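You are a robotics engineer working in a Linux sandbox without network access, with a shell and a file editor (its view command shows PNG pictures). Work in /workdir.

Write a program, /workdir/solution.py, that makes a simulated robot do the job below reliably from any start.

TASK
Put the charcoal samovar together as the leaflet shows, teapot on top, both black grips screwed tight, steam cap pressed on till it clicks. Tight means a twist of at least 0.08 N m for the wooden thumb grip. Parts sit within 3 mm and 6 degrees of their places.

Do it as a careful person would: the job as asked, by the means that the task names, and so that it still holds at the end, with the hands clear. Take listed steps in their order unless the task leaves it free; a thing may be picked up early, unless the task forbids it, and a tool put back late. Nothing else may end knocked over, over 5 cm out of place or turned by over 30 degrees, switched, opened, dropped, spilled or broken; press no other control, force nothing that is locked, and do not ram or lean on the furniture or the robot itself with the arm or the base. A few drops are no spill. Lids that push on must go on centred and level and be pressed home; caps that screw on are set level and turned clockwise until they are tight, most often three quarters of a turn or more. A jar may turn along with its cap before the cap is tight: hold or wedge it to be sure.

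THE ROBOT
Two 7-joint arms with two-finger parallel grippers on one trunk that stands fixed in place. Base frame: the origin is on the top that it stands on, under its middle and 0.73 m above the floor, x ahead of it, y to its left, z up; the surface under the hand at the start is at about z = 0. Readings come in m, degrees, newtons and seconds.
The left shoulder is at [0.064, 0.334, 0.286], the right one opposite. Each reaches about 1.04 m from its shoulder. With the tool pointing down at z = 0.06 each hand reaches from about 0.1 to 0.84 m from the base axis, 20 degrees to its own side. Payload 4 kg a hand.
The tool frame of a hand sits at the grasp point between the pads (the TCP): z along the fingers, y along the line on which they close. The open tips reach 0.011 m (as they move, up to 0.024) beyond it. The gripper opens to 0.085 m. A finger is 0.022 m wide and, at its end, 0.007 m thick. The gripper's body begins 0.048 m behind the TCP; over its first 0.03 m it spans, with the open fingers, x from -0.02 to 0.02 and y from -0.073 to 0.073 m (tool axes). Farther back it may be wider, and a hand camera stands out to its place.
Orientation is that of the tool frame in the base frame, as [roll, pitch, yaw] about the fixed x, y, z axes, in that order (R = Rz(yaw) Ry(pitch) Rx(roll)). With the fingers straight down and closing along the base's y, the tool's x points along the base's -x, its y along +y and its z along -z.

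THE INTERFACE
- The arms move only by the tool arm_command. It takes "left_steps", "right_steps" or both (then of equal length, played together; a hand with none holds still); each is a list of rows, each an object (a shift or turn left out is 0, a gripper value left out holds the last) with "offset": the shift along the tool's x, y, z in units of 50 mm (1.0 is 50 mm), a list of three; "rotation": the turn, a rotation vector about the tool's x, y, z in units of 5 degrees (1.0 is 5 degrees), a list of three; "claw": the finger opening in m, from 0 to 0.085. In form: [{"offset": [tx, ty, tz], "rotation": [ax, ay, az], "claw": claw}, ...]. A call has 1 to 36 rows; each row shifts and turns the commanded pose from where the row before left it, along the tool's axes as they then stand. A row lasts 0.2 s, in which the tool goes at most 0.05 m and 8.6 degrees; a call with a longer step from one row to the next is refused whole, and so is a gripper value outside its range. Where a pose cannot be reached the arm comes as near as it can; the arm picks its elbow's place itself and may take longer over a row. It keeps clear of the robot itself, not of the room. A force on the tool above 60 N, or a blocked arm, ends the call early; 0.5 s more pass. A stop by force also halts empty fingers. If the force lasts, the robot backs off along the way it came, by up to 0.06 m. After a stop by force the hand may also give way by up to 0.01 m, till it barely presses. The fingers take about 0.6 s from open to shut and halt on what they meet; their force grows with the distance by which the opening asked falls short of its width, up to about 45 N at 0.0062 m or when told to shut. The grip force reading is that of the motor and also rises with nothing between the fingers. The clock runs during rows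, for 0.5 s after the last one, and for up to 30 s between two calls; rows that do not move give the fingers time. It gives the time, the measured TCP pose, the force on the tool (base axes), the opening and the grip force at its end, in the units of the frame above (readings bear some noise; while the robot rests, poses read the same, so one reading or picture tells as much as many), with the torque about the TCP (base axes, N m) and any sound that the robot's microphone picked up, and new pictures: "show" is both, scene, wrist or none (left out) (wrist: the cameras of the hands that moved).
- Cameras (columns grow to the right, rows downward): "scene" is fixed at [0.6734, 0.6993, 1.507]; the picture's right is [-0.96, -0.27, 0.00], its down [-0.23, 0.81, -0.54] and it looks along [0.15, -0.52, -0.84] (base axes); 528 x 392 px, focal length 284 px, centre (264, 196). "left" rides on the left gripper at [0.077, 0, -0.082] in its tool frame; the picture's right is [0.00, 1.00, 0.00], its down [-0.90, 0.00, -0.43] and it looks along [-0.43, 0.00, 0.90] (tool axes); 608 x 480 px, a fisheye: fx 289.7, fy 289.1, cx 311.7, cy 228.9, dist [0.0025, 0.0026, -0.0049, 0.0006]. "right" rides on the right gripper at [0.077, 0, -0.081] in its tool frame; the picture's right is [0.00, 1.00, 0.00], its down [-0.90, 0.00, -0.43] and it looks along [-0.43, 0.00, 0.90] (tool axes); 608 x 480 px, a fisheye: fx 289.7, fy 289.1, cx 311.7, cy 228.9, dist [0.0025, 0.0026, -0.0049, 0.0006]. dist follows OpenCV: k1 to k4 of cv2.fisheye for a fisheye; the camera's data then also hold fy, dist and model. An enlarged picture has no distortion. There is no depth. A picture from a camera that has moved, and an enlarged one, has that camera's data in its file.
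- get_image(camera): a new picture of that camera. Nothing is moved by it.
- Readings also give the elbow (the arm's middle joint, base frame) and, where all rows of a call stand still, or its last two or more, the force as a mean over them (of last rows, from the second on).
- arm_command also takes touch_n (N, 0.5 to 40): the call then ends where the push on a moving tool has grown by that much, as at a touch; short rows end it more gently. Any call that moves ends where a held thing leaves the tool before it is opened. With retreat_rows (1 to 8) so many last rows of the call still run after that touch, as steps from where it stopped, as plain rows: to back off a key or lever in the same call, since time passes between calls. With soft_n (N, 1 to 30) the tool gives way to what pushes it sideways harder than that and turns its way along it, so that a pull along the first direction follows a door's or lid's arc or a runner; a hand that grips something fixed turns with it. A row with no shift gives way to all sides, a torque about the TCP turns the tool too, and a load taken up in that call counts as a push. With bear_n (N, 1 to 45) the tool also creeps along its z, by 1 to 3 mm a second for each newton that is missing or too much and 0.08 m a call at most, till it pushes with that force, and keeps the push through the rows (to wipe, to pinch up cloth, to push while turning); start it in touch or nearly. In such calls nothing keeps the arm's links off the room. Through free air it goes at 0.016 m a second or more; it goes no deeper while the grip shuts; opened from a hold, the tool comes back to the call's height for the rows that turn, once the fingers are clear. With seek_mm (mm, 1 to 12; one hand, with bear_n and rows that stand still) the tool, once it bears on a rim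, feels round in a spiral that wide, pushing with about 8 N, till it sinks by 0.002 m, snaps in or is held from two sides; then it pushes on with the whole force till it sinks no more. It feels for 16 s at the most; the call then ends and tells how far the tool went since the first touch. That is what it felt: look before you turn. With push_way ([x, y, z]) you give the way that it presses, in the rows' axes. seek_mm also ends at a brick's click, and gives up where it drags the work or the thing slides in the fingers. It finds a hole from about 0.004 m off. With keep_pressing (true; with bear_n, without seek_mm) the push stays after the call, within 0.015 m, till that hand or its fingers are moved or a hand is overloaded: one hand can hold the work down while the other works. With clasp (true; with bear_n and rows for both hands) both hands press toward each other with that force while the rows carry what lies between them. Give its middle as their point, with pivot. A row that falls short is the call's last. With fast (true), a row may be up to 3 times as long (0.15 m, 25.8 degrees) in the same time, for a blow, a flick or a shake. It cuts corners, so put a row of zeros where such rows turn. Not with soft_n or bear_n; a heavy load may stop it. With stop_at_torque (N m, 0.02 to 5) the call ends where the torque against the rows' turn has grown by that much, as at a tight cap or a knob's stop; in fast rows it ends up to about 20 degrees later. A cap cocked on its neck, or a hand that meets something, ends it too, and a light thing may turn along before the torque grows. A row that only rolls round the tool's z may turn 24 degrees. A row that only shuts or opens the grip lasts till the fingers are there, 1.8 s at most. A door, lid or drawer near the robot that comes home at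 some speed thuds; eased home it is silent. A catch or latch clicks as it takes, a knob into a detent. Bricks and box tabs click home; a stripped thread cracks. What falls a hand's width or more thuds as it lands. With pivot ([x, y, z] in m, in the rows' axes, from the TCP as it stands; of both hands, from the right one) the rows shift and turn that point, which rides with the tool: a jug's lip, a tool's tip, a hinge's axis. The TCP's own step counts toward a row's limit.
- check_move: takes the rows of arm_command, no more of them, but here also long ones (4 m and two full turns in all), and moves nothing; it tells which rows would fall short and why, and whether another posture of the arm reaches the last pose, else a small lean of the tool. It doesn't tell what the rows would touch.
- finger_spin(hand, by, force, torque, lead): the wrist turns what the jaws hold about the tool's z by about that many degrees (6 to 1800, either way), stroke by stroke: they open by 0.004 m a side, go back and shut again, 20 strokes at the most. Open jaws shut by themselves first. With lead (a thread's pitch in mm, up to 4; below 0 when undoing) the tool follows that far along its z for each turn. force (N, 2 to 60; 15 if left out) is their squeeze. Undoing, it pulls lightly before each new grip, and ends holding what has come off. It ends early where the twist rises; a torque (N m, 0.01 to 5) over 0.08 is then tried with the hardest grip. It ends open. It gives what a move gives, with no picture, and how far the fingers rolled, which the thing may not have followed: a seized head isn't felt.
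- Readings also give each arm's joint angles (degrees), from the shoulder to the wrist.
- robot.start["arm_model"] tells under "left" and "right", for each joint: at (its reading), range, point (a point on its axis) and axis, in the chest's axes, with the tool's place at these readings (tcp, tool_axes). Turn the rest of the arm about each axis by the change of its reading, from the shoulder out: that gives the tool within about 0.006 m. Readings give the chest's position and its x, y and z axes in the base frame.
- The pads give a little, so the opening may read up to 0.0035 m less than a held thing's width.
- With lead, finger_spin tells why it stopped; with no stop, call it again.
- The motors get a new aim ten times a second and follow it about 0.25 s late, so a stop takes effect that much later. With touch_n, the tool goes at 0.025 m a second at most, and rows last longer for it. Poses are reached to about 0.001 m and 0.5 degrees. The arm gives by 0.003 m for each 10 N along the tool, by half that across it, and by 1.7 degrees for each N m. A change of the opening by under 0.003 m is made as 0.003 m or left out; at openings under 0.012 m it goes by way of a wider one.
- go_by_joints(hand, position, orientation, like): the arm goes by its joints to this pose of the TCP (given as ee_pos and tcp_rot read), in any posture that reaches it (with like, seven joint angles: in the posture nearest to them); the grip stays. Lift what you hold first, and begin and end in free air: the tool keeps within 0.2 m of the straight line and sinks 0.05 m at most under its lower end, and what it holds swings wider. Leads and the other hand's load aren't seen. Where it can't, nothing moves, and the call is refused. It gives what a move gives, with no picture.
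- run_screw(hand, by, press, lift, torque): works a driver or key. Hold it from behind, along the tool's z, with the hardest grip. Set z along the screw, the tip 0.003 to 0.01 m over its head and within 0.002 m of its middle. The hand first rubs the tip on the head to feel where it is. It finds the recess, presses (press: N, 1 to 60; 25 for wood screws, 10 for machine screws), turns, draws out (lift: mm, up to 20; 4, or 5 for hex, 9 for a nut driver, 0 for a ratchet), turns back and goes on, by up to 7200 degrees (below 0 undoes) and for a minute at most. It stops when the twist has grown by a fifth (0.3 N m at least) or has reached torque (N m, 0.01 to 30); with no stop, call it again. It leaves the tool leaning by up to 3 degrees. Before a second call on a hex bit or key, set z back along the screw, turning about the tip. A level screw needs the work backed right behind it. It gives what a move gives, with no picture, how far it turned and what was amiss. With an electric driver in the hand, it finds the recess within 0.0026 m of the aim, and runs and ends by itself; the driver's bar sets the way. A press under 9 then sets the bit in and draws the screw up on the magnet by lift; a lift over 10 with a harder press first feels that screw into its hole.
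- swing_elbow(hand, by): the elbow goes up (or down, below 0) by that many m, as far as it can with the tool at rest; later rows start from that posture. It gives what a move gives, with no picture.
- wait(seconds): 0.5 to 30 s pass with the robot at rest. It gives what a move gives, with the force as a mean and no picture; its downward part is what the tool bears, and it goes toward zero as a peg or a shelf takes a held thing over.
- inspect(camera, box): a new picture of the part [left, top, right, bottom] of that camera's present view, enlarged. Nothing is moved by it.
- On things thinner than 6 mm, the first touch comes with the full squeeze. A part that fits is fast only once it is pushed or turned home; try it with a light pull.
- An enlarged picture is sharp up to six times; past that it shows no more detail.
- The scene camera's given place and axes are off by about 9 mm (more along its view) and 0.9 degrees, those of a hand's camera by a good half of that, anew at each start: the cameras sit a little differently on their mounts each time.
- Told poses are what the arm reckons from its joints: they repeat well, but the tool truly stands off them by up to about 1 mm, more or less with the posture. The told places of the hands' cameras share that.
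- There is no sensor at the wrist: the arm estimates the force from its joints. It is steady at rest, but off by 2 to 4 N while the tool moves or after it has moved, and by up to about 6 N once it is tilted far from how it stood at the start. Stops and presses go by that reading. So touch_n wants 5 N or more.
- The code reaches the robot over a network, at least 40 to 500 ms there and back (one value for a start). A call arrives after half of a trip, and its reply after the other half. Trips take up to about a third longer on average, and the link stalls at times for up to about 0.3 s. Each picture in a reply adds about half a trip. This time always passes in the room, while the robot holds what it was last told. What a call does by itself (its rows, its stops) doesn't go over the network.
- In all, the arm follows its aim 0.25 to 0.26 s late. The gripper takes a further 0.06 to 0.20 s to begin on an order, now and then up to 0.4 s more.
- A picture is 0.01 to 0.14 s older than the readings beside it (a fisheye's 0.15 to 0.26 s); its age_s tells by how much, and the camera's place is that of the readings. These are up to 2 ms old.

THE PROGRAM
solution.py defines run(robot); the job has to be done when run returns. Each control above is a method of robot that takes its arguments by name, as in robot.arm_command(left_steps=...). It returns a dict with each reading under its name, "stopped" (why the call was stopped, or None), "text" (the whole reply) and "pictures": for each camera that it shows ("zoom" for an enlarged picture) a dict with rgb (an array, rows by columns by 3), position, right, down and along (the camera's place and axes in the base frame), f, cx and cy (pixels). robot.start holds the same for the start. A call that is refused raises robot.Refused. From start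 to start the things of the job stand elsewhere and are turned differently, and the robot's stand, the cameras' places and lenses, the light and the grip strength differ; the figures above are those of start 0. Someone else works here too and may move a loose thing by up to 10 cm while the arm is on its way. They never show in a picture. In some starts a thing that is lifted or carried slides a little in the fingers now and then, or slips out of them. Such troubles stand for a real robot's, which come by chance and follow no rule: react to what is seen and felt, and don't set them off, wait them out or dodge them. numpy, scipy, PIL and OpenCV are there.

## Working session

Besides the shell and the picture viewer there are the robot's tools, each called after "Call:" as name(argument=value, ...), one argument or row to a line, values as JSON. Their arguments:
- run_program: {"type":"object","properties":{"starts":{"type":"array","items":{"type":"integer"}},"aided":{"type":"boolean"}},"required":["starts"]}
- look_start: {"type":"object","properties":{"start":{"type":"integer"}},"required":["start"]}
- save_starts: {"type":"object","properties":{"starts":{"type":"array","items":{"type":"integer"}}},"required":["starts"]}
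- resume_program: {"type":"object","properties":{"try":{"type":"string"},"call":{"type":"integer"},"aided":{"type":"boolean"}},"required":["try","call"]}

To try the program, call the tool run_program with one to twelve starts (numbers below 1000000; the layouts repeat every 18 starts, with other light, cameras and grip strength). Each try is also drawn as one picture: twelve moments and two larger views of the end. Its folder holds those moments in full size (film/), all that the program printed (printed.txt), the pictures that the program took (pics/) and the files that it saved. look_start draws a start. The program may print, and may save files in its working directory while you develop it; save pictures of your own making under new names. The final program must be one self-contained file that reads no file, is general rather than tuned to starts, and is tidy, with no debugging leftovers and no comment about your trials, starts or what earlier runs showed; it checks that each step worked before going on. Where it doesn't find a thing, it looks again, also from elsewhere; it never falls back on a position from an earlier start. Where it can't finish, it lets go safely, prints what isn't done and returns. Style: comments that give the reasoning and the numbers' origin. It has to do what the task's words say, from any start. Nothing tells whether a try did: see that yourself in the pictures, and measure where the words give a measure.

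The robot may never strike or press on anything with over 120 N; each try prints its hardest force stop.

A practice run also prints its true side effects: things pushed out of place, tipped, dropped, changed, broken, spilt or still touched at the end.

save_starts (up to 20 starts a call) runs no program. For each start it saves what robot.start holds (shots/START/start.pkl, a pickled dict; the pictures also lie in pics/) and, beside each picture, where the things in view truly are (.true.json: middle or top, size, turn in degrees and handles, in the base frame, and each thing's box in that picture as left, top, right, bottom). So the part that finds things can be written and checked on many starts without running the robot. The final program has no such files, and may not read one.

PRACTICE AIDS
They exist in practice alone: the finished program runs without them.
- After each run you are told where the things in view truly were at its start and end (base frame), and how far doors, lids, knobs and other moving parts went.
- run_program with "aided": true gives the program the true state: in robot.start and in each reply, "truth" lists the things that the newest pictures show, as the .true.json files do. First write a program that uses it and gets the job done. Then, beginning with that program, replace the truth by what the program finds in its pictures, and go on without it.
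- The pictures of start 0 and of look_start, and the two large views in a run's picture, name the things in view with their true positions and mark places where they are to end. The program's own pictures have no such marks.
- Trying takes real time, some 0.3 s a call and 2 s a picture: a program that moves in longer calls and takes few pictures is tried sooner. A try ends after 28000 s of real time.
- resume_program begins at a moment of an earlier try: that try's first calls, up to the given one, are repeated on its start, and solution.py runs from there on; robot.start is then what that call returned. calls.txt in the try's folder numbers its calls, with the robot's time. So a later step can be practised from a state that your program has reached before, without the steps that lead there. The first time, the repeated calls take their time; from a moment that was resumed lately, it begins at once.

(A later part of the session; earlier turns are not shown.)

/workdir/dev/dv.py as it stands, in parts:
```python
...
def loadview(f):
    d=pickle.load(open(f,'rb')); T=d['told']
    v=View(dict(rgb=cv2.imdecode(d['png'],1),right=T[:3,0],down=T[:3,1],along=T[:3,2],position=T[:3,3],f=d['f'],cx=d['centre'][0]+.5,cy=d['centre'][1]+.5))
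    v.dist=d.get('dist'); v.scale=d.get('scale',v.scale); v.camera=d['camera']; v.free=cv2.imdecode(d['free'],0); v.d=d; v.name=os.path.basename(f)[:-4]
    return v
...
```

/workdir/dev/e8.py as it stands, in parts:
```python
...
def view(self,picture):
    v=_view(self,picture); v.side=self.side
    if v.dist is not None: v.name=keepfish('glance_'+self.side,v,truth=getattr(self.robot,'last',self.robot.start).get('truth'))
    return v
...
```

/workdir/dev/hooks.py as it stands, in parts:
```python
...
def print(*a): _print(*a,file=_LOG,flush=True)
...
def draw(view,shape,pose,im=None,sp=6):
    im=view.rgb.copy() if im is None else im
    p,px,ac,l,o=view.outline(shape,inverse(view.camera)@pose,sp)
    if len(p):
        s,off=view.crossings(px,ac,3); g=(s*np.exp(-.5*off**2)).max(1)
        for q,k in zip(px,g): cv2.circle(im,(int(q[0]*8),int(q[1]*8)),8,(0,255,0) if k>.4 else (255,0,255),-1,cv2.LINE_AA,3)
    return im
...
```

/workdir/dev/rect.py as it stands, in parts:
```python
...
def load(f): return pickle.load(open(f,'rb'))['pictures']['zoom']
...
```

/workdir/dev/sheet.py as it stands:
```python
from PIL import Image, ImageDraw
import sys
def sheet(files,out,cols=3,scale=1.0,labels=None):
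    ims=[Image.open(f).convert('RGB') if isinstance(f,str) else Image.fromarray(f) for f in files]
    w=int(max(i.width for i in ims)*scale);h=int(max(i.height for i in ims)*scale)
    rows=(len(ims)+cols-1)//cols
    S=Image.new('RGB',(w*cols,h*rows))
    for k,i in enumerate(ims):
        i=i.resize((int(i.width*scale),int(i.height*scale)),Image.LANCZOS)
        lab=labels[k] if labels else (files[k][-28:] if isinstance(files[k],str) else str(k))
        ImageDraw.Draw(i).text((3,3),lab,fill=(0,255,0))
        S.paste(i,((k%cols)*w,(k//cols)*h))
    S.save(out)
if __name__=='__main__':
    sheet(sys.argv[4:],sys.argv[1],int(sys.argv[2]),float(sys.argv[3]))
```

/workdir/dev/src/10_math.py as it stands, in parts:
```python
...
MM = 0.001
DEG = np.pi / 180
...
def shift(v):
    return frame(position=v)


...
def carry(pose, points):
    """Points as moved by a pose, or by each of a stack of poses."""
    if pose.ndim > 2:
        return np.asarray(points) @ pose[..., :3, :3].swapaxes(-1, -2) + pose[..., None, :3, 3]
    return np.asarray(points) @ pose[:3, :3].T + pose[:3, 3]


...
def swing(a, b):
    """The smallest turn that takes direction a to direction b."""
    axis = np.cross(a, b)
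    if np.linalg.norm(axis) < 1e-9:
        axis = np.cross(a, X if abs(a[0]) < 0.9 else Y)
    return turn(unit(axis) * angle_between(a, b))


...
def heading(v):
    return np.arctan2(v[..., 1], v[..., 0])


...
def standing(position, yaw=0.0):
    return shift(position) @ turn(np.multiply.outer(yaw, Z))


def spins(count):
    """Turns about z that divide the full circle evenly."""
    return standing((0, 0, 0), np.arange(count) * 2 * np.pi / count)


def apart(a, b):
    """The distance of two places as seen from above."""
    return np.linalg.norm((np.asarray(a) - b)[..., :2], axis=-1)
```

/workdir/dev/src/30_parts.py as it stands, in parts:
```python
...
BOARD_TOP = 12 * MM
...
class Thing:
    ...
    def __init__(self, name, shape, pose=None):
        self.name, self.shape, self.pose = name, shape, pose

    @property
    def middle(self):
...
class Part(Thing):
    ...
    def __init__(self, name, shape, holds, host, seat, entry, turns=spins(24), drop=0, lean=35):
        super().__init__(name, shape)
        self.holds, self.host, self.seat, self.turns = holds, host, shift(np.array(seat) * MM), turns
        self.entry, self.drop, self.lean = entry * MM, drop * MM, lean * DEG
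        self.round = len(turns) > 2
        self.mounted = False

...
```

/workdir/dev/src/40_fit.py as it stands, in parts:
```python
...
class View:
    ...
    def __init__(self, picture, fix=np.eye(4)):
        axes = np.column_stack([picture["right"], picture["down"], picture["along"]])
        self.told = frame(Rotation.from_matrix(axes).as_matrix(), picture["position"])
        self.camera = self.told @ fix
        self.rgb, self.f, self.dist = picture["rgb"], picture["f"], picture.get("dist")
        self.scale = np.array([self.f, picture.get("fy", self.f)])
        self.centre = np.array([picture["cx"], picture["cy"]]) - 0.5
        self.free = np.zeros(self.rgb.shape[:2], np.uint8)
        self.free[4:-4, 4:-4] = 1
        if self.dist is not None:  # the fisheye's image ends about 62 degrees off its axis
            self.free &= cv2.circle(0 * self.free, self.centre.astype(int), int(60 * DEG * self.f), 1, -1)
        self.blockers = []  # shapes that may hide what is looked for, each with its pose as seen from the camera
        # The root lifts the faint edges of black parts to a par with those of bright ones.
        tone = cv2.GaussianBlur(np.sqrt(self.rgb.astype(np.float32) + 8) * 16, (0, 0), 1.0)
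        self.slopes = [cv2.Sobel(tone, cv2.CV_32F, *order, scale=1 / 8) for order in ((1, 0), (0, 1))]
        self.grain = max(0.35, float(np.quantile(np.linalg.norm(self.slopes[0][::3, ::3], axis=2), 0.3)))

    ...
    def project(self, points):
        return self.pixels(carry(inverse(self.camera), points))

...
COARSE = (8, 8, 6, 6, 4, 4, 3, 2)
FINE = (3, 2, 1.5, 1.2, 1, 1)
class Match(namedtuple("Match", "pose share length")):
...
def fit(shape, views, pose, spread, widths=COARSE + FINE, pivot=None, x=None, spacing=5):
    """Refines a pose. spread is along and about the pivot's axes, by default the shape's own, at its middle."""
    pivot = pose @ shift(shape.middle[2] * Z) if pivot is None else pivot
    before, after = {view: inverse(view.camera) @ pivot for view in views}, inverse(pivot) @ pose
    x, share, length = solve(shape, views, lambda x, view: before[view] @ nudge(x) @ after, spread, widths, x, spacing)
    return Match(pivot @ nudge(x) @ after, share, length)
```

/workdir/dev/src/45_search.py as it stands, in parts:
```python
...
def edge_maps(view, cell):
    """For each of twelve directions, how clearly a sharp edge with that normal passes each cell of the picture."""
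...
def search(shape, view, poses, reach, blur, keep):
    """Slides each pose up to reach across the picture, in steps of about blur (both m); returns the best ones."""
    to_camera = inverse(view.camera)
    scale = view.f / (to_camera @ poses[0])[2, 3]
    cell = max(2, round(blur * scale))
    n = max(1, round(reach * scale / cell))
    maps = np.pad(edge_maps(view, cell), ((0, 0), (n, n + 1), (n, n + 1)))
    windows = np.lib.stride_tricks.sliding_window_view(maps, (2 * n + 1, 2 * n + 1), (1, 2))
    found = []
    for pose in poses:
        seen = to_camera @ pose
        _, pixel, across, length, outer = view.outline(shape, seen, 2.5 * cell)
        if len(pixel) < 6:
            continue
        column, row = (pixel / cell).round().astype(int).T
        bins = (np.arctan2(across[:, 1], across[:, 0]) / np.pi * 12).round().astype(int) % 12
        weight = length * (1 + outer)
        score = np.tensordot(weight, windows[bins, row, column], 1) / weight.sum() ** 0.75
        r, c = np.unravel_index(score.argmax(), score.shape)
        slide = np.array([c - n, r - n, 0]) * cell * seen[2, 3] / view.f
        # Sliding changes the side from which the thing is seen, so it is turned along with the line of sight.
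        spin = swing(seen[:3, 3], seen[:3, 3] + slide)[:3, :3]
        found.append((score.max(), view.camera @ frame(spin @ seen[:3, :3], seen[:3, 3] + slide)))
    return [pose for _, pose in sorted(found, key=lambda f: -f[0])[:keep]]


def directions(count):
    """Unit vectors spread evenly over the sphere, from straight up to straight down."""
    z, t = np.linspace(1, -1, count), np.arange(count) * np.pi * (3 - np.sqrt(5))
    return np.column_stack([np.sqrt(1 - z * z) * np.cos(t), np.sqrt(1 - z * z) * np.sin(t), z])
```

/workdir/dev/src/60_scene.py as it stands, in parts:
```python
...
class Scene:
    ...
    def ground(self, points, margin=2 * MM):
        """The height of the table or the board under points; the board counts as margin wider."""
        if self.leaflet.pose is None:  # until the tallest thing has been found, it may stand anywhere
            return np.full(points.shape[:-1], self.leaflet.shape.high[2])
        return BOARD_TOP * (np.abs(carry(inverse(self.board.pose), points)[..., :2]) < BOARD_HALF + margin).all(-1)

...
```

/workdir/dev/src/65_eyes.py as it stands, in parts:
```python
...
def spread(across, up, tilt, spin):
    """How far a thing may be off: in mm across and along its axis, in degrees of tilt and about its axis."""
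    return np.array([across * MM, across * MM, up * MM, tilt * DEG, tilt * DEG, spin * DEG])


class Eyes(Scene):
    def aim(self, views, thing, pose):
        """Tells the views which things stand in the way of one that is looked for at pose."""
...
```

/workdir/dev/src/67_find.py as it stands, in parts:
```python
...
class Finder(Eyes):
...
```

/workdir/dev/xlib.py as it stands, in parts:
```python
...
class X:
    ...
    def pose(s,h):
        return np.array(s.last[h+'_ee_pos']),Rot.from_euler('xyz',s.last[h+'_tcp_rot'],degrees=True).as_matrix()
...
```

Call:
run_program(
  starts=[1,4,5,8,9,10,12,13,17],
  aided=true,
)

```text
start 1: the program ran to its end; ended at 157 s after 86 calls; force stops 0; side effects: none; picture: runs/017_start1/film.png
truly, at the start (base frame, m): charcoal samovar middle [0.404, -0.016, 0.112], turned -127.0 degrees; tap key middle [0.714, -0.054, 0.042], turned -102.0 degrees; ring cover middle [0.573, -0.245, 0.025], turned -143.0 degrees; chimney damper middle [0.627, -0.055, 0.025], turned -20.0 degrees; teapot crown middle [0.6, 0.12, 0.035], turned 171.0 degrees; brewing teapot middle [0.29, 0.17, 0.045], turned 30.0 degrees; leaf infuser middle [0.226, 0.398, 0.025], turned -34.0 degrees; teapot cover middle [0.207, 0.28, 0.027], turned 86.0 degrees; wooden thumb grip middle [0.798, -0.317, 0.025], turned -160.0 degrees; wooden thumb grip middle [0.764, -0.367, 0.025], turned -82.0 degrees; steam cap middle [0.683, -0.287, 0.021], turned 18.0 degrees; samovar leaflet middle [0.439, -0.441, 0.133], turned 133.0 degrees; samovar board middle [0.494, -0.002, 0.018], turned 132.0 degrees
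truly, at the end (base frame, m): charcoal samovar middle [0.404, -0.016, 0.112], turned -127.0 degrees; tap key middle [0.714, -0.054, 0.042], turned -102.0 degrees; ring cover middle [0.573, -0.245, 0.025], turned -143.0 degrees; chimney damper middle [0.627, -0.055, 0.025], turned -20.0 degrees; teapot crown middle [0.6, 0.12, 0.035], turned 171.0 degrees; brewing teapot middle [0.29, 0.17, 0.045], turned 30.0 degrees; leaf infuser middle [0.226, 0.398, 0.025], turned -34.0 degrees; teapot cover middle [0.207, 0.28, 0.027], turned 86.0 degrees; wooden thumb grip middle [0.798, -0.317, 0.025], turned -160.0 degrees; wooden thumb grip middle [0.764, -0.367, 0.025], turned -82.0 degrees; steam cap middle [0.683, -0.287, 0.021], turned 18.0 degrees; samovar leaflet middle [0.439, -0.441, 0.133], turned 133.0 degrees

start 4: the program ran to its end; ended at 148 s after 86 calls; force stops 0; side effects: none; picture: runs/017_start4/film.png
truly, at the start (base frame, m): charcoal samovar middle [0.453, -0.069, 0.112], turned -139.0 degrees; tap key middle [0.511, 0.072, 0.042], turned 117.0 degrees; ring cover middle [0.592, -0.248, 0.025], turned 56.0 degrees; chimney damper middle [0.518, -0.355, 0.019], turned 28.0 degrees; teapot crown middle [0.353, 0.093, 0.035], turned 92.0 degrees; brewing teapot middle [0.188, 0.034, 0.045], turned 157.0 degrees; leaf infuser middle [0.426, 0.228, 0.025], turned 77.0 degrees; teapot cover middle [0.138, 0.268, 0.027], turned -131.0 degrees; wooden thumb grip middle [0.672, -0.342, 0.025], turned 88.0 degrees; wooden thumb grip middle [0.674, -0.05, 0.025], turned -107.0 degrees; steam cap middle [0.594, -0.404, 0.021], turned -132.0 degrees; samovar board middle [0.439, -0.036, 0.018], turned 136.0 degrees; samovar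 leaflet middle [0.437, -0.487, 0.133], turned 139.0 degrees
truly, at the end (base frame, m): charcoal samovar middle [0.453, -0.069, 0.112], turned -139.0 degrees; tap key middle [0.511, 0.072, 0.042], turned 117.0 degrees; ring cover middle [0.592, -0.248, 0.025], turned 56.0 degrees; chimney damper middle [0.518, -0.355, 0.019], turned 28.0 degrees; teapot crown middle [0.353, 0.093, 0.035], turned 92.0 degrees; brewing teapot middle [0.188, 0.034, 0.045], turned 157.0 degrees; leaf infuser middle [0.426, 0.228, 0.025], turned 77.0 degrees; teapot cover middle [0.138, 0.268, 0.027], turned -131.0 degrees; wooden thumb grip middle [0.672, -0.342, 0.025], turned 88.0 degrees; wooden thumb grip middle [0.674, -0.05, 0.025], turned -107.0 degrees; steam cap middle [0.594, -0.404, 0.021], turned -132.0 degrees; samovar board middle [0.439, -0.036, 0.018], turned 136.0 degrees; samovar leaflet middle [0.437, -0.487, 0.133], turned 139.0 degrees

start 5: the program ran to its end; ended at 152 s after 86 calls; force stops 0; side effects: none; picture: runs/017_start5/film.png
truly, at the start (base frame, m): charcoal samovar middle [0.525, -0.004, 0.112], turned 132.0 degrees; tap key middle [0.573, -0.276, 0.042], turned 136.0 degrees; ring cover middle [0.757, -0.18, 0.025], turned 7.0 degrees; chimney damper middle [0.625, -0.345, 0.025], turned 121.0 degrees; teapot crown middle [0.415, 0.104, 0.035], turned -53.0 degrees; brewing teapot middle [0.28, 0.141, 0.045], turned 74.0 degrees; leaf infuser middle [0.391, 0.25, 0.031], turned -135.0 degrees; teapot cover middle [0.165, 0.294, 0.027], turned -165.0 degrees; wooden thumb grip middle [0.699, -0.426, 0.025], turned 165.0 degrees; wooden thumb grip middle [0.433, -0.332, 0.011], turned 93.0 degrees; steam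 cap middle [0.771, -0.361, 0.021], turned 58.0 degrees; samovar leaflet middle [0.415, -0.548, 0.133], turned 148.0 degrees; samovar board middle [0.464, -0.033, 0.018], turned 134.0 degrees
truly, at the end (base frame, m): charcoal samovar middle [0.525, -0.004, 0.112], turned 132.0 degrees; tap key middle [0.573, -0.276, 0.042], turned 136.0 degrees; chimney damper middle [0.625, -0.345, 0.025], turned 121.0 degrees; teapot crown middle [0.415, 0.104, 0.035], turned -53.0 degrees; brewing teapot middle [0.28, 0.141, 0.045], turned 74.0 degrees; leaf infuser middle [0.391, 0.25, 0.031], turned -135.0 degrees; teapot cover middle [0.165, 0.294, 0.027], turned -165.0 degrees; wooden thumb grip middle [0.699, -0.426, 0.025], turned 165.0 degrees; wooden thumb grip middle [0.433, -0.332, 0.011], turned 93.0 degrees; samovar leaflet middle [0.415, -0.548, 0.133], turned 148.0 degrees; samovar board middle [0.464, -0.033, 0.018], turned 134.0 degrees

start 8: the program ran to its end; ended at 137 s after 75 calls; force stops 0; side effects: none; picture: runs/017_start8/film.png
truly, at the start (base frame, m): charcoal samovar middle [0.429, -0.067, 0.112], turned 134.0 degrees; tap key middle [0.392, -0.283, 0.008], turned 129.0 degrees; ring cover middle [0.598, -0.215, 0.025], turned -147.0 degrees; chimney damper middle [0.796, -0.335, 0.025], turned 166.0 degrees; teapot crown middle [0.434, 0.157, 0.035], turned 45.0 degrees; brewing teapot middle [0.23, 0.012, 0.045], turned 139.0 degrees; leaf infuser middle [0.306, 0.09, 0.031], turned 36.0 degrees; teapot cover middle [0.153, 0.168, 0.027], turned 59.0 degrees; wooden thumb grip middle [0.694, -0.289, 0.025], turned -100.0 degrees; wooden thumb grip middle [0.737, -0.381, 0.025], turned 127.0 degrees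; steam cap middle [0.63, -0.056, 0.021], turned -123.0 degrees; samovar leaflet middle [0.365, -0.49, 0.133], turned 128.0 degrees; samovar board middle [0.454, -0.044, 0.018], turned 134.0 degrees
truly, at the end (base frame, m): charcoal samovar middle [0.429, -0.067, 0.112], turned 134.0 degrees; tap key middle [0.392, -0.283, 0.008], turned 129.0 degrees; ring cover middle [0.598, -0.215, 0.025], turned -147.0 degrees; teapot crown middle [0.434, 0.157, 0.035], turned 45.0 degrees; brewing teapot middle [0.23, 0.012, 0.045], turned 139.0 degrees; leaf infuser middle [0.306, 0.09, 0.031], turned 36.0 degrees; teapot cover middle [0.153, 0.168, 0.027], turned 59.0 degrees; wooden thumb grip middle [0.694, -0.289, 0.025], turned -100.0 degrees; steam cap middle [0.63, -0.056, 0.021], turned -123.0 degrees; samovar leaflet middle [0.365, -0.49, 0.133], turned 128.0 degrees; samovar board middle [0.454, -0.044, 0.018], turned 134.0 degrees

start 9: the program ran to its end; ended at 153 s after 89 calls; force stops 0; side effects: none; picture: runs/017_start9/film.png
truly, at the start (base frame, m): charcoal samovar middle [0.447, -0.095, 0.112], turned -53.0 degrees; tap key middle [0.772, -0.311, 0.042], turned 44.0 degrees; ring cover middle [0.579, -0.285, 0.025], turned 118.0 degrees; chimney damper middle [0.725, -0.132, 0.025], turned -107.0 degrees; teapot crown middle [0.482, 0.186, 0.03], turned -140.0 degrees; brewing teapot middle [0.194, 0.135, 0.045], turned -166.0 degrees; leaf infuser middle [0.298, -0.01, 0.031], turned 63.0 degrees; teapot cover middle [0.228, 0.304, 0.027], turned 139.0 degrees; wooden thumb grip middle [0.849, -0.246, 0.025], turned 0.0 degrees; wooden thumb grip middle [0.71, -0.379, 0.025], turned -103.0 degrees; steam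 cap middle [0.632, -0.021, 0.021], turned -56.0 degrees; samovar board middle [0.469, -0.053, 0.018], turned 136.0 degrees; samovar leaflet middle [0.429, -0.472, 0.133], turned 135.0 degrees
truly, at the end (base frame, m): charcoal samovar middle [0.447, -0.095, 0.112], turned -53.0 degrees; tap key middle [0.772, -0.311, 0.042], turned 44.0 degrees; ring cover middle [0.579, -0.285, 0.025], turned 118.0 degrees; chimney damper middle [0.725, -0.132, 0.025], turned -107.0 degrees; teapot crown middle [0.482, 0.186, 0.03], turned -140.0 degrees; brewing teapot middle [0.194, 0.135, 0.045], turned -166.0 degrees; leaf infuser middle [0.298, -0.01, 0.031], turned 63.0 degrees; teapot cover middle [0.228, 0.304, 0.027], turned 139.0 degrees; wooden thumb grip middle [0.71, -0.379, 0.025], turned -103.0 degrees; steam cap middle [0.632, -0.021, 0.021], turned -56.0 degrees; samovar board middle [0.469, -0.053, 0.018], turned 136.0 degrees

start 10: the program ran to its end; ended at 128 s after 73 calls; force stops 0; side effects: none; picture: runs/017_start10/film.png
truly, at the start (base frame, m): charcoal samovar middle [0.457, -0.019, 0.112], turned 64.0 degrees; tap key middle [0.533, -0.318, 0.042], turned 127.0 degrees; ring cover middle [0.63, -0.217, 0.025], turned 33.0 degrees; chimney damper middle [0.684, -0.425, 0.025], turned 31.0 degrees; teapot crown middle [0.156, 0.204, 0.035], turned -14.0 degrees; brewing teapot middle [0.254, 0.076, 0.045], turned -152.0 degrees; leaf infuser middle [0.347, 0.177, 0.031], turned 87.0 degrees; teapot cover middle [0.384, 0.261, 0.027], turned -147.0 degrees; wooden thumb grip middle [0.735, -0.295, 0.025], turned -111.0 degrees; wooden thumb grip middle [0.804, -0.311, 0.025], turned -142.0 degrees; steam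 cap middle [0.78, -0.39, 0.009], turned -86.0 degrees; samovar board middle [0.457, -0.031, 0.018], turned 136.0 degrees; samovar leaflet middle [0.454, -0.541, 0.133], turned 147.0 degrees
truly, at the end (base frame, m): charcoal samovar middle [0.457, -0.019, 0.112], turned 64.0 degrees; tap key middle [0.533, -0.318, 0.042], turned 127.0 degrees; ring cover middle [0.63, -0.217, 0.025], turned 33.0 degrees; chimney damper middle [0.684, -0.425, 0.025], turned 31.0 degrees; teapot crown middle [0.156, 0.204, 0.035], turned -14.0 degrees; brewing teapot middle [0.254, 0.076, 0.045], turned -152.0 degrees; leaf infuser middle [0.347, 0.177, 0.031], turned 87.0 degrees; teapot cover middle [0.384, 0.261, 0.027], turned -147.0 degrees; wooden thumb grip middle [0.735, -0.295, 0.025], turned -111.0 degrees; wooden thumb grip middle [0.804, -0.311, 0.025], turned -142.0 degrees; steam cap middle [0.78, -0.39, 0.009], turned -86.0 degrees; samovar leaflet middle [0.454, -0.541, 0.133], turned 147.0 degrees; samovar board middle [0.457, -0.031, 0.018], turned 136.0 degrees

start 12: the program ran to its end; ended at 219 s after 100 calls; force stops 0; side effects: none; picture: runs/017_start12/film.png
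truly, at the start (base frame, m): charcoal samovar middle [0.453, -0.073, 0.112], turned -135.0 degrees; tap key middle [0.703, -0.086, 0.042], turned 49.0 degrees; ring cover middle [0.609, -0.271, 0.025], turned 130.0 degrees; chimney damper middle [0.655, -0.486, 0.019], turned 109.0 degrees; teapot crown middle [0.619, 0.007, 0.035], turned 47.0 degrees; brewing teapot middle [0.381, 0.154, 0.045], turned 138.0 degrees; leaf infuser middle [0.169, 0.347, 0.025], turned -33.0 degrees; teapot cover middle [0.233, 0.161, 0.027], turned 115.0 degrees; wooden thumb grip middle [0.755, -0.261, 0.025], turned -41.0 degrees; wooden thumb grip middle [0.656, -0.143, 0.025], turned 44.0 degrees; steam cap middle [0.793, -0.239, 0.021], turned 148.0 degrees; samovar board middle [0.456, -0.039, 0.018], turned 135.0 degrees
truly, at the end (base frame, m): charcoal samovar middle [0.453, -0.073, 0.112], turned -135.0 degrees; teapot crown middle [0.619, 0.007, 0.035], turned 47.0 degrees; brewing teapot middle [0.381, 0.154, 0.045], turned 138.0 degrees; leaf infuser middle [0.169, 0.347, 0.025], turned -33.0 degrees; teapot cover middle [0.233, 0.161, 0.027], turned 115.0 degrees; wooden thumb grip middle [0.755, -0.261, 0.025], turned -41.0 degrees; wooden thumb grip middle [0.656, -0.143, 0.025], turned 44.0 degrees; steam cap middle [0.793, -0.239, 0.021], turned 148.0 degrees; samovar board middle [0.456, -0.039, 0.018], turned 135.0 degrees

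start 13: the program ran to its end; ended at 155 s after 97 calls; force stops 0; side effects: none; picture: runs/017_start13/film.png
truly, at the start (base frame, m): charcoal samovar middle [0.432, -0.063, 0.112], turned 135.0 degrees; tap key middle [0.769, -0.333, 0.042], turned -152.0 degrees; ring cover middle [0.583, -0.244, 0.025], turned 135.0 degrees; chimney damper middle [0.834, -0.225, 0.025], turned -144.0 degrees; teapot crown middle [0.284, 0.332, 0.035], turned -178.0 degrees; brewing teapot middle [0.287, 0.117, 0.045], turned 146.0 degrees; leaf infuser middle [0.506, 0.095, 0.031], turned 20.0 degrees; teapot cover middle [0.462, 0.209, 0.021], turned -24.0 degrees; wooden thumb grip middle [0.719, -0.22, 0.025], turned 100.0 degrees; wooden thumb grip middle [0.771, -0.244, 0.025], turned -32.0 degrees; steam cap middle [0.404, -0.262, 0.009], turned 114.0 degrees; samovar board middle [0.456, -0.039, 0.018], turned 135.0 degrees; samovar leaflet middle [0.404, -0.526, 0.133], turned 134.0 degrees
truly, at the end (base frame, m): charcoal samovar middle [0.432, -0.063, 0.112], turned 135.0 degrees; tap key middle [0.769, -0.333, 0.042], turned -152.0 degrees; ring cover middle [0.583, -0.244, 0.025], turned 135.0 degrees; chimney damper middle [0.834, -0.225, 0.025], turned -144.0 degrees; teapot crown middle [0.284, 0.332, 0.035], turned -178.0 degrees; brewing teapot middle [0.287, 0.117, 0.045], turned 146.0 degrees; leaf infuser middle [0.506, 0.095, 0.031], turned 20.0 degrees; teapot cover middle [0.462, 0.209, 0.021], turned -24.0 degrees; wooden thumb grip middle [0.719, -0.22, 0.025], turned 100.0 degrees; wooden thumb grip middle [0.771, -0.244, 0.025], turned -32.0 degrees; steam cap middle [0.404, -0.262, 0.009], turned 114.0 degrees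; samovar leaflet middle [0.404, -0.526, 0.133], turned 134.0 degrees; samovar board middle [0.456, -0.039, 0.018], turned 135.0 degrees; tank stopper middle [0.362, 0.256, -0.294], turned -135.0 degrees

start 17: the program ran to its end; ended at 256 s after 148 calls; force stops 0; side effects: none; picture: runs/017_start17/film.png
truly, at the start (base frame, m): charcoal samovar middle [0.436, -0.06, 0.112], turned 133.0 degrees; tap key middle [0.606, 0.065, 0.03], turned -91.0 degrees; ring cover middle [0.563, -0.229, 0.025], turned -124.0 degrees; chimney damper middle [0.696, -0.419, 0.025], turned -90.0 degrees; teapot crown middle [0.47, 0.151, 0.035], turned 147.0 degrees; brewing teapot middle [0.283, 0.09, 0.045], turned 169.0 degrees; leaf infuser middle [0.329, 0.32, 0.031], turned -119.0 degrees; teapot cover middle [0.365, 0.229, 0.027], turned 166.0 degrees; wooden thumb grip middle [0.792, -0.163, 0.025], turned -136.0 degrees; wooden thumb grip middle [0.54, -0.416, 0.013], turned 88.0 degrees; steam cap middle [0.684, -0.196, 0.021], turned -138.0 degrees; samovar leaflet middle [0.397, -0.509, 0.133], turned 151.0 degrees; samovar board middle [0.461, -0.036, 0.018], turned 133.0 degrees
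truly, at the end (base frame, m): charcoal samovar middle [0.436, -0.06, 0.112], turned 133.0 degrees; tap key middle [0.606, 0.065, 0.03], turned -91.0 degrees; ring cover middle [0.563, -0.229, 0.025], turned -124.0 degrees; chimney damper middle [0.696, -0.419, 0.025], turned -90.0 degrees; teapot crown middle [0.47, 0.151, 0.035], turned 147.0 degrees; brewing teapot middle [0.283, 0.09, 0.045], turned 169.0 degrees; leaf infuser middle [0.329, 0.32, 0.031], turned -119.0 degrees; teapot cover middle [0.365, 0.229, 0.027], turned 166.0 degrees; wooden thumb grip middle [0.792, -0.163, 0.025], turned -136.0 degrees; wooden thumb grip middle [0.54, -0.416, 0.013], turned 88.0 degrees; steam cap middle [0.684, -0.196, 0.021], turned -138.0 degrees; samovar leaflet middle [0.397, -0.509, 0.133], turned 151.0 degrees; samovar board middle [0.461, -0.036, 0.018], turned 133.0 degrees
```

```bash
cd /workdir; for d in runs/017_*; do echo $d $(grep -h "TRUTH" $d/log.txt | sed 's/TRUTH //;s/charcoal //;s/samovar //' | tr -s ' ') ; echo "   " $(grep -h FOUND $d/log.txt) vant $(grep -c VANTAGE $d/log.txt) nothing $(grep -c nothing $d/log.txt) calshare $(grep samovar_body $d/log.txt | awk '{print $3}' | sort | head -1); done
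```

```text
runs/017_start1 [-1.8 1. 0. ] [0. 0. 0.3] leaflet [-1.5 -4.7 0. ] [ 0. 0. -0.1] board [ 0.2 -1.2 0. ] [0. 0. 0.5]
    FOUND t 141.1 cpu 31.289571390000003 missing [] vant 10 nothing 4 calshare 0.71
runs/017_start10 [-0.4 1.5 0. ] [0. 0. 0.3] board [1.3 0.1 0. ] [0. 0. 0.3] leaflet [ 0.5 -4.9 0. ] [ 0. 0. -0.3]
    FOUND t 115.3 cpu 29.331746236999997 missing [] vant 7 nothing 2 calshare 0.71
runs/017_start12 [0.8 1.4 0. ] [ 0. 0. -0.] board [ 0.7 -0.1 0. ] [0. 0. 0.1]
    FOUND t 181.9 cpu 31.745933195000003 missing [] vant 13 nothing 3 calshare 0.74
runs/017_start13 [-0.2 1.7 0. ] [0. 0. 0.2] board [0.4 1.3 0. ] [0. 0. 0.] leaflet [-0.1 -2.2 0. ] [0. 0. 0.7]
    FOUND t 137.8 cpu 31.624332604 missing [] vant 12 nothing 9 calshare 0.74
runs/017_start17 [0.2 0.8 0. ] [0. 0. 0.5] leaflet [-0.7 -5.4 0. ] [ 0. 0. -0.] board [-0.1 0.5 0. ] [0. 0. 0.4]
    FOUND t 243.8 cpu 37.562915259 missing [] vant 19 nothing 33 calshare 0.75
runs/017_start4 [ 0. -0. 0.] [ 0. 0. -0.1] board [ 2. -0.7 0. ] [0. 0. 0.4] leaflet [ 1.3 -5.8 0. ] [ 0. 0. -0.3]
    FOUND t 126.4 cpu 30.492104926 missing [] vant 10 nothing 4 calshare 0.75
runs/017_start5 [-0.4 0.4 0. ] [0. 0. 0.3] leaflet [-0.3 -3.4 0. ] [ 0. 0. -0.6] board [-0.3 -0.5 0. ] [0. 0. 0.4]
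    FOUND t 144.8 cpu 31.319742001999998 missing [] vant 10 nothing 1 calshare 0.77
runs/017_start8 [-0.5 1.4 0. ] [0. 0. 0.4] leaflet [-0.1 -4.6 0. ] [ 0. 0. -0.] board [1.1 0.5 0. ] [0. 0. 0.4]
    FOUND t 129.6 cpu 30.378607823 missing [] vant 8 nothing 1 calshare 0.73
runs/017_start9 [1.8 1. 0. ] [0. 0. 0.3] board [-1.5 0.7 0. ] [ 0. 0. -0.] leaflet [-2.3 -3.2 0. ] [0. 0. 0.3]
    FOUND t 145.6 cpu 31.952877956 missing [] vant 11 nothing 6 calshare 0.75
```

```bash
cd /workdir && export OMP_NUM_THREADS=1 && python - <<'E'
def sub(f,a,b):
    s=open(f).read(); assert s.count(a)==1,(f,a,s.count(a)); open(f,'w').write(s.replace(a,b))
f='dev/src/45_search.py'
sub(f,'''    maps = np.pad(edge_maps(view, cell), ((0, 0), (n, n + 1), (n, n + 1)))
''','''    if cell not in view.maps:
        view.maps[cell] = edge_maps(view, cell)
    maps = np.pad(view.maps[cell], ((0, 0), (n, n + 1), (n, n + 1)))
''')
sub('dev/src/40_fit.py','''        # The root lifts''','''        self.maps = {}
        # The root lifts''')
open('dev/src/67_find.py','a').write('''
    def settled(self, thing, pose, eye):
        """The pose slid along the line of sight until the thing rests on the board, or on the table beside it."""
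        ray = carry(pose, thing.shape.middle) - eye
        for height in (BOARD_TOP, 0):
            there = shift(ray * (height - carry(pose, thing.shape.cloud)[:, 2].min()) / ray[2]) @ pose
            borne = self.ground(carry(there, thing.shape.middle), 6 * MM) > 0
            points = carry(there, thing.shape.cloud)
            if borne if height else (points[:, 2] - self.ground(points, -4 * MM)).min() > -4 * MM:
                yield there

    def rest_fit(self, thing, views, pose, widths=COARSE + FINE, spacing=5):
        """Fits a thing that rests on the ground: one that stands flat has a known height and no tilt."""
        flat = abs(pose[2, 2]) > np.cos(2 * DEG)
        allowed = spread(4, 0.3, 0.3, 0) if flat else spread(4, 2, 8, 0)
        pivot = shift(carry(pose, thing.shape.middle))
        if not thing.round:
            allowed[5] = 8 * DEG
        elif not flat:
            allowed[3:] = 8 * DEG
        return fit(thing.shape, views, pose, allowed, widths, pivot, spacing=spacing)

    def guesses(self, thing, view, point, upright):
        """Roughly fitted ways in which the thing may stand, or else lie or lean, so that it covers point."""
        shape, eye = thing.shape, view.camera[:3, 3]
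        if upright:
            ways = spins(1 if thing.round else 36)
        else:
            ways = np.array([swing(Z, axis) for axis in directions(110)[1:]])
            ways = (ways[:, None] @ (spins(1) if thing.round else spins(10)[:10 // len(thing.turns)])).reshape(-1, 4, 4)
        poses = shift(point) @ ways @ shift(-shape.middle)
        self.aim([view], thing, poses[0])
        blur = 1 * MM if shape.radius < 0.02 else 2 * MM if shape.radius < 0.05 else 3 * MM
        found = search(shape, view, poses, shape.radius * 0.8 + 6 * MM, blur, 3 if upright else 5)
        if upright:
            found = [standing(pose[:3, 3], heading(pose[:3, 0])) for pose in found]
        return [self.rest_fit(thing, [view], there, (8, 6, 4, 3, 2, 1.5), 9) for pose in found
                for there in self.settled(thing, pose, eye)]
''')
f='dev/src/30_parts.py'
sub(f,'''        self.name, self.shape, self.pose = name, shape, pose
''','''        self.name, self.shape, self.pose = name, shape, pose
        self.round = len(shape.pieces) == 1
''')
sub(f,'''        self.round = len(turns) > 2
''','')
E
cat > dev/t12.py <<'E'
exec(open('dev/dv.py').read())
class R: pass
r=R(); r.start=pickle.load(open('shots/0/start.pkl','rb')); S=Finder(r)
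ALL={t.name:t for t in (S.body,*S.parts,S.board,S.peg,S.leaflet)}
def setup(v):
    for t in ALL.values(): t.pose=None
    for n,p in v.d['things']:
        if n in ALL: ALL[n].pose=p
def label(v):
    for t in sorted(v.d['truth'],key=lambda t:apart(t['centre'],v.d['point'])):
        n='left thumb grip' if 'grip' in t['name'] else t['name']
        if n in ALL and ALL[n] in S.parts and apart(t['centre'],v.d['point'])<ALL[n].shape.radius and not any(p.pose is not None and apart(p.middle,t['centre'])<.01 for p in S.parts): return ALL[n],t
    return None,None
if __name__=='__main__' and len(sys.argv)>1:
  out=[]
  for f in sys.argv[2:]:
    v=loadview(f); setup(v); th,t=label(v); res=[]; t0=time.time()
    for c in [p for p in S.parts if p.name!='right thumb grip']+[S.peg]:
        old=c.pose; c.pose=None if th is c or old is None else old
        for up in (True,False):
            if not up and (c.shape.radius>.05 or c is S.peg): continue
            g=S.guesses(c,v,v.d['point'],up)
            if g:
                m=max(g,key=lambda m:m.merit); m=S.rest_fit(c,[v],m.pose,FINE); res.append((c.name,up,tuple(m)))
        c.pose=old
    res.sort(key=lambda r:-Match(*r[2]).merit); out.append((f,th and th.name,t,res,v.f/np.linalg.norm(v.camera[:3,3]-v.d['point'])))
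    print(f[9:-9],th and (th.name[-7:],t['tilt']),' | '.join('%s%s %.2f %.0f%s'%(n[-7:],'' if up else '~%.0f'%(np.arccos(m[0][2,2])/DEG),m[1],Match(*m).merit,' e%.0f'%(1e3*np.linalg.norm(carry(m[0],th.shape.middle)-t['centre'])) if th and n==th.name else '') for n,up,m in res[:3]),'%.0fs'%(time.time()-t0),flush=True)
  pickle.dump(out,open(sys.argv[1],'wb'))
E
ls runs/01[67]*/*spot.pkl | wc -l; (python dev/t12.py viz/id_a.pkl runs/017_start{4,5}/*spot.pkl > viz/id_a.txt &  python dev/t12.py viz/id_b.pkl runs/016_start3/*spot.pkl runs/017_start10/*spot.pkl > viz/id_b.txt; wait); cat viz/id_a.txt viz/id_b.txt
```

```text
188
start4/018 ('t cover', 0) t cover 0.86 1050 e1 | t cover~0 0.86 1048 e2 | eam cap~126 0.37 30 3s
start4/019 (' teapot', 0)  teapot 0.76 1257 e2 | t cover~178 0.48 234 | infuser~156 0.38 67 2s
start4/021 ('g cover', 0) g cover 0.74 1919 e2 |  damper~13 0.34 9 | t cover~142 0.34 7 3s
start4/022 None mb grip~40 0.34 10 | eam cap~46 0.31 -18 | tap key~110 0.32 -41 3s
start4/023 None  damper~38 0.72 670 | t crown~49 0.33 -2 | eam cap~11 0.26 -54 3s
start4/024 ('eam cap', 0) eam cap~1 0.78 345 e2 | eam cap 0.78 342 e2 | t crown~116 0.34 11 3s
start4/025 (' damper', 38)  damper~38 0.72 669 e2 | eam cap~63 0.32 -8 | t crown~49 0.32 -24 3s
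start4/026 ('mb grip', 0) mb grip~6 0.69 275 e6 | mb grip 0.66 270 e2 | eam cap 0.22 -69 3s
start4/027 None mb grip~38 0.47 128 | eam cap~32 0.35 12 | tap key~145 0.32 -35 3s
start4/028 ('mb grip', 0) mb grip~1 0.80 467 e4 | mb grip 0.79 460 e3 | tap key~31 0.46 320 3s
start4/029 None  damper~38 0.72 667 | t crown~114 0.52 438 | eam cap~64 0.32 -6 3s
start4/031 ('tap key', 0) tap key 0.53 403 e2 | eam cap~101 0.40 53 | mb grip~126 0.23 -97 3s
start4/032 ('t crown', 0) t crown 0.68 1347 e2 | infuser 0.46 295 | t crown~22 0.37 162 e7 3s
start4/033 ('infuser', 25) infuser~25 0.85 1359 e1 | eam cap~96 0.32 -9 | t cover~148 0.32 -28 2s
start5/018 ('t cover', 0) t cover 0.84 1041 e1 | t cover~0 0.84 1037 e1 | eam cap~51 0.39 41 3s
start5/019 (' teapot', 0) t cover~172 0.49 435 | infuser~7 0.49 427 | eam cap~95 0.36 17 3s
start5/020 ('infuser', 0) infuser 0.78 1276 e1 |  damper~60 0.42 161 | eam cap~114 0.37 29 3s
start5/022 ('g cover', 0) g cover 0.81 2434 e1 |  damper~21 0.37 57 | eam cap~73 0.40 40 3s
start5/023 (' damper', 0)  damper~0 0.75 728 e2 |  damper 0.75 725 e1 | eam cap~11 0.40 48 3s
start5/024 ('tap key', 0) tap key 0.56 547 e1 | eam cap~62 0.30 -21 | mb grip~77 0.28 -43 3s
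start5/025 None tap key 0.39 140 | mb grip~38 0.47 128 | eam cap~144 0.30 -35 3s
start5/026 ('mb grip', 0) mb grip~0 0.72 397 e2 | mb grip 0.71 383 e1 | tap key~23 0.39 87 2s
start5/028 ('t crown', 0) t crown~0 0.70 1812 e1 | t crown 0.69 1803 e1 | infuser 0.35 58 3s
start5/030 ('mb grip', 72) t crown~62 0.61 599 | mb grip~29 0.41 61 e7 | eam cap~55 0.28 -26 3s
start5/032 ('eam cap', 0) eam cap 0.87 330 e1 | eam cap~2 0.72 258 e1 | t crown~91 0.41 207 3s
start3/018 ('g cover', 0) g cover 0.72 1948 e1 | t cover~141 0.34 36 | eam cap~77 0.29 -28 3s
start3/019 (' damper', 0)  damper~0 0.73 565 e2 |  damper 0.73 559 e2 | eam cap~88 0.30 -13 2s
start3/020 None mb grip~152 0.51 134 | eam cap~35 0.42 54 | tap key~157 0.30 -50 3s
start3/021 ('tap key', 101) tap key~101 0.59 880 e2 | eam cap~41 0.42 55 | mb grip~153 0.31 -22 3s
start3/022 ('mb grip', 0) t crown~43 0.64 661 | mb grip~0 0.68 326 e4 | mb grip 0.61 268 e2 2s
start3/024 ('t cover', 0) t cover~0 0.81 854 e1 | t cover 0.81 850 e1 | eam cap~25 0.42 53 2s
start3/025 (' teapot', 0)  teapot 0.70 1120 e1 | t cover~2 0.62 301 | infuser~156 0.39 101 2s
start3/026 ('infuser', 0) infuser 0.80 1266 e1 | infuser~0 0.79 1233 e1 | tap key~113 0.40 152 3s
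start3/028 None tap key~101 0.73 1444 | infuser~111 0.68 927 | eam cap~162 0.70 273 3s
start3/030 ('t crown', 0) t crown 0.63 1298 e0 | t crown~14 0.56 1029 e5 | infuser 0.54 480 3s
start3/033 None t crown~68 0.45 191 | mb grip~172 0.40 60 | eam cap~51 0.38 34 3s
start3/034 None mb grip~172 0.38 44 | eam cap~52 0.39 41 | tap key~156 0.33 3 3s
start3/035 ('mb grip', 0) mb grip~1 0.86 574 e3 | mb grip 0.82 540 e2 | tap key~43 0.50 473 3s
start3/039 ('eam cap', 151) eam cap~153 0.59 219 e2 | tap key 0.41 160 | tap key~19 0.40 107 3s
start10/018 ('g cover', 0) g cover 0.77 2160 e1 | infuser 0.38 119 | eam cap~89 0.32 -7 3s
start10/019 ('tap key', 0) tap key 0.63 903 e1 | eam cap~31 0.26 -49 | peg 0.28 -53 3s
start10/020 (' damper', 0)  damper~0 0.77 810 e1 |  damper 0.77 808 e1 | tap key~35 0.52 421 3s
start10/021 ('eam cap', 180) eam cap~179 0.80 432 e1 | tap key~46 0.48 373 | eam cap 0.70 271 e2 3s
start10/022 ('mb grip', 0) mb grip 0.80 522 e1 | mb grip~1 0.76 474 e2 | eam cap~100 0.33 0 3s
start10/023 ('mb grip', 0) mb grip~0 0.80 459 e1 | mb grip 0.79 453 e1 | t crown~83 0.41 151 3s
start10/024 None t crown~122 0.52 155 | eam cap~104 0.15 -42 | mb grip~121 0.20 -44 2s
start10/026 None infuser 0.45 409 | t crown~7 0.33 -6 | eam cap~65 0.29 -36 3s
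start10/027 (' teapot', 0)  teapot 0.71 1580 e2 | infuser~145 0.43 169 | t cover~180 0.39 112 2s
start10/028 ('t crown', 0) t crown 0.64 1202 e1 | t crown~28 0.35 89 e7 | t cover~14 0.38 81 3s
start10/029 ('t cover', 0) eam cap~76 0.33 -1 | t cover~9 0.32 -20 e7 | infuser~22 0.30 -85 3s
start10/030 ('infuser', 0) infuser 0.83 1213 e1 | infuser~28 0.53 458 e8 | t cover~171 0.45 321 3s
```

```bash
cd /workdir && export OMP_NUM_THREADS=1 && cat > dev/t13.py <<'E'
exec(open('dev/t12.py').read().split("if __name__")[0])
res={o[0]:o for f in glob.glob('viz/id_*.pkl') for o in pickle.load(open(f,'rb'))}
ims=[];L=[]
for key in sys.argv[1:]:
    f=[k for k in res if key in k][0]; v=loadview(f); n,up,m=res[f][3][0]
    im=draw(v,ALL[n].shape,m[0],sp=7); cv2.circle(im,v.project(v.d['point']).astype(int),6,(255,0,0),2); ims.append(im); L.append(key+' '+n)
sheet(ims,'viz/s.png',3 if len(ims)<10 else 4,.7 if len(ims)<10 else .55,L)
E
python dev/t13.py start5/019 start5/030 start3/022 start10/029 start4/027 start3/033 start4/031 start3/039 start10/026
```

```text
(no output)
```

View /workdir/viz/s.png

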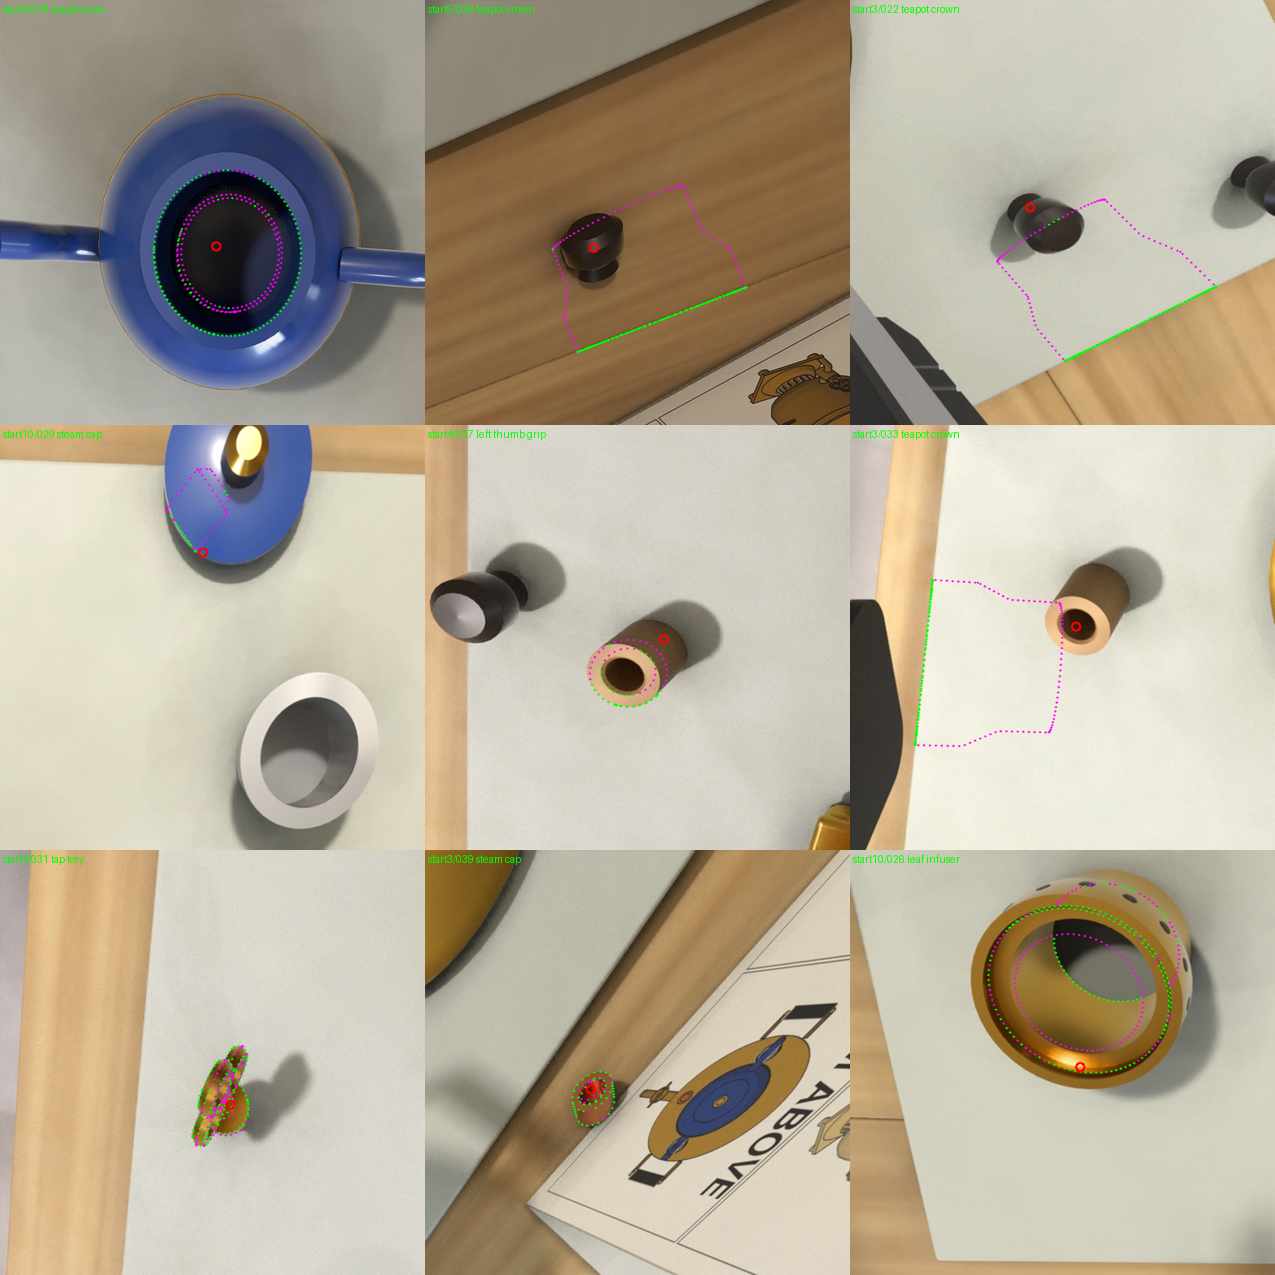

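```bash
cd /workdir && export OMP_NUM_THREADS=1 && cat dev/dim.py && python dev/sheet.py viz/s.png 7 0.3 runs/017_*/*second*.jpg
```

```text
exec(open('/workdir/dev/dv.py').read())
from scipy.spatial import cKDTree
def dimfit(fn,dims,sig,views,place,spread,widths,x=None,sp=4):
    keys=[k for k in dims if sig.get(k,1)>0]; d=dict(dims); d0=dict(dims)
    spread=np.array(spread,float); x=np.zeros(len(spread)) if x is None else np.array(x); loose=np.flatnonzero(spread)
    S=np.r_[spread[loose],[sig.get(k,1) for k in keys]]
    for w in widths:
        sh=fn(**d); shs=[fn(**{**d,k:d[k]+0.002}) for k in keys]
        N=np.diag(S**-2.); g=-np.r_[x[loose],[d[k]-d0[k] for k in keys]]/S**2; rep=[]
        for v in views:
            T=place(x,v); p,px,ac,l,o=v.outline(sh,T,sp)
            if not len(p): continue
            s,off=v.crossings(px,ac,int(2.5*w+1)); near=s*np.exp(-.5*(off/w)**2)
            if w<2: near=near*(near==near.max(1,keepdims=True))
            W=near.sum(1); m=(near*off).sum(1)/(W+1e-9); W=l*W/(W+.3)/max(1,w/2)**2
            J=[((v.pixels(carry(place(x+1e-5*np.eye(len(x))[i],v),p))-px)*ac).sum(1)/1e-5 for i in loose]
            for s2 in shs:
                p2,px2,*_=v.outline(s2,T,sp); dd,i=cKDTree(p2).query(p); J.append(((px2[i]-px)*ac).sum(1)/0.002*(dd<2e-5))
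            J=np.array(J).T; N+=J.T@(J*W[:,None]); g+=J.T@(W*m); rep.append('%.2f/%.2f'%(W.sum()/l.sum(),np.sqrt(W@m**2/W.sum())))
        dx=np.linalg.solve(N,g); x[loose]+=dx[:len(loose)]
        for k,e in zip(keys,dx[len(loose):]): d[k]+=e
    sd=np.sqrt(np.diag(np.linalg.inv(N)))[len(loose):]
    print(' '.join(rep)); print(', '.join('%s=%.2f(%.2f)'%(k,d[k],s) for k,s in zip(keys,sd)))
    return x,d
def mask_fingers(v):
    pass
```

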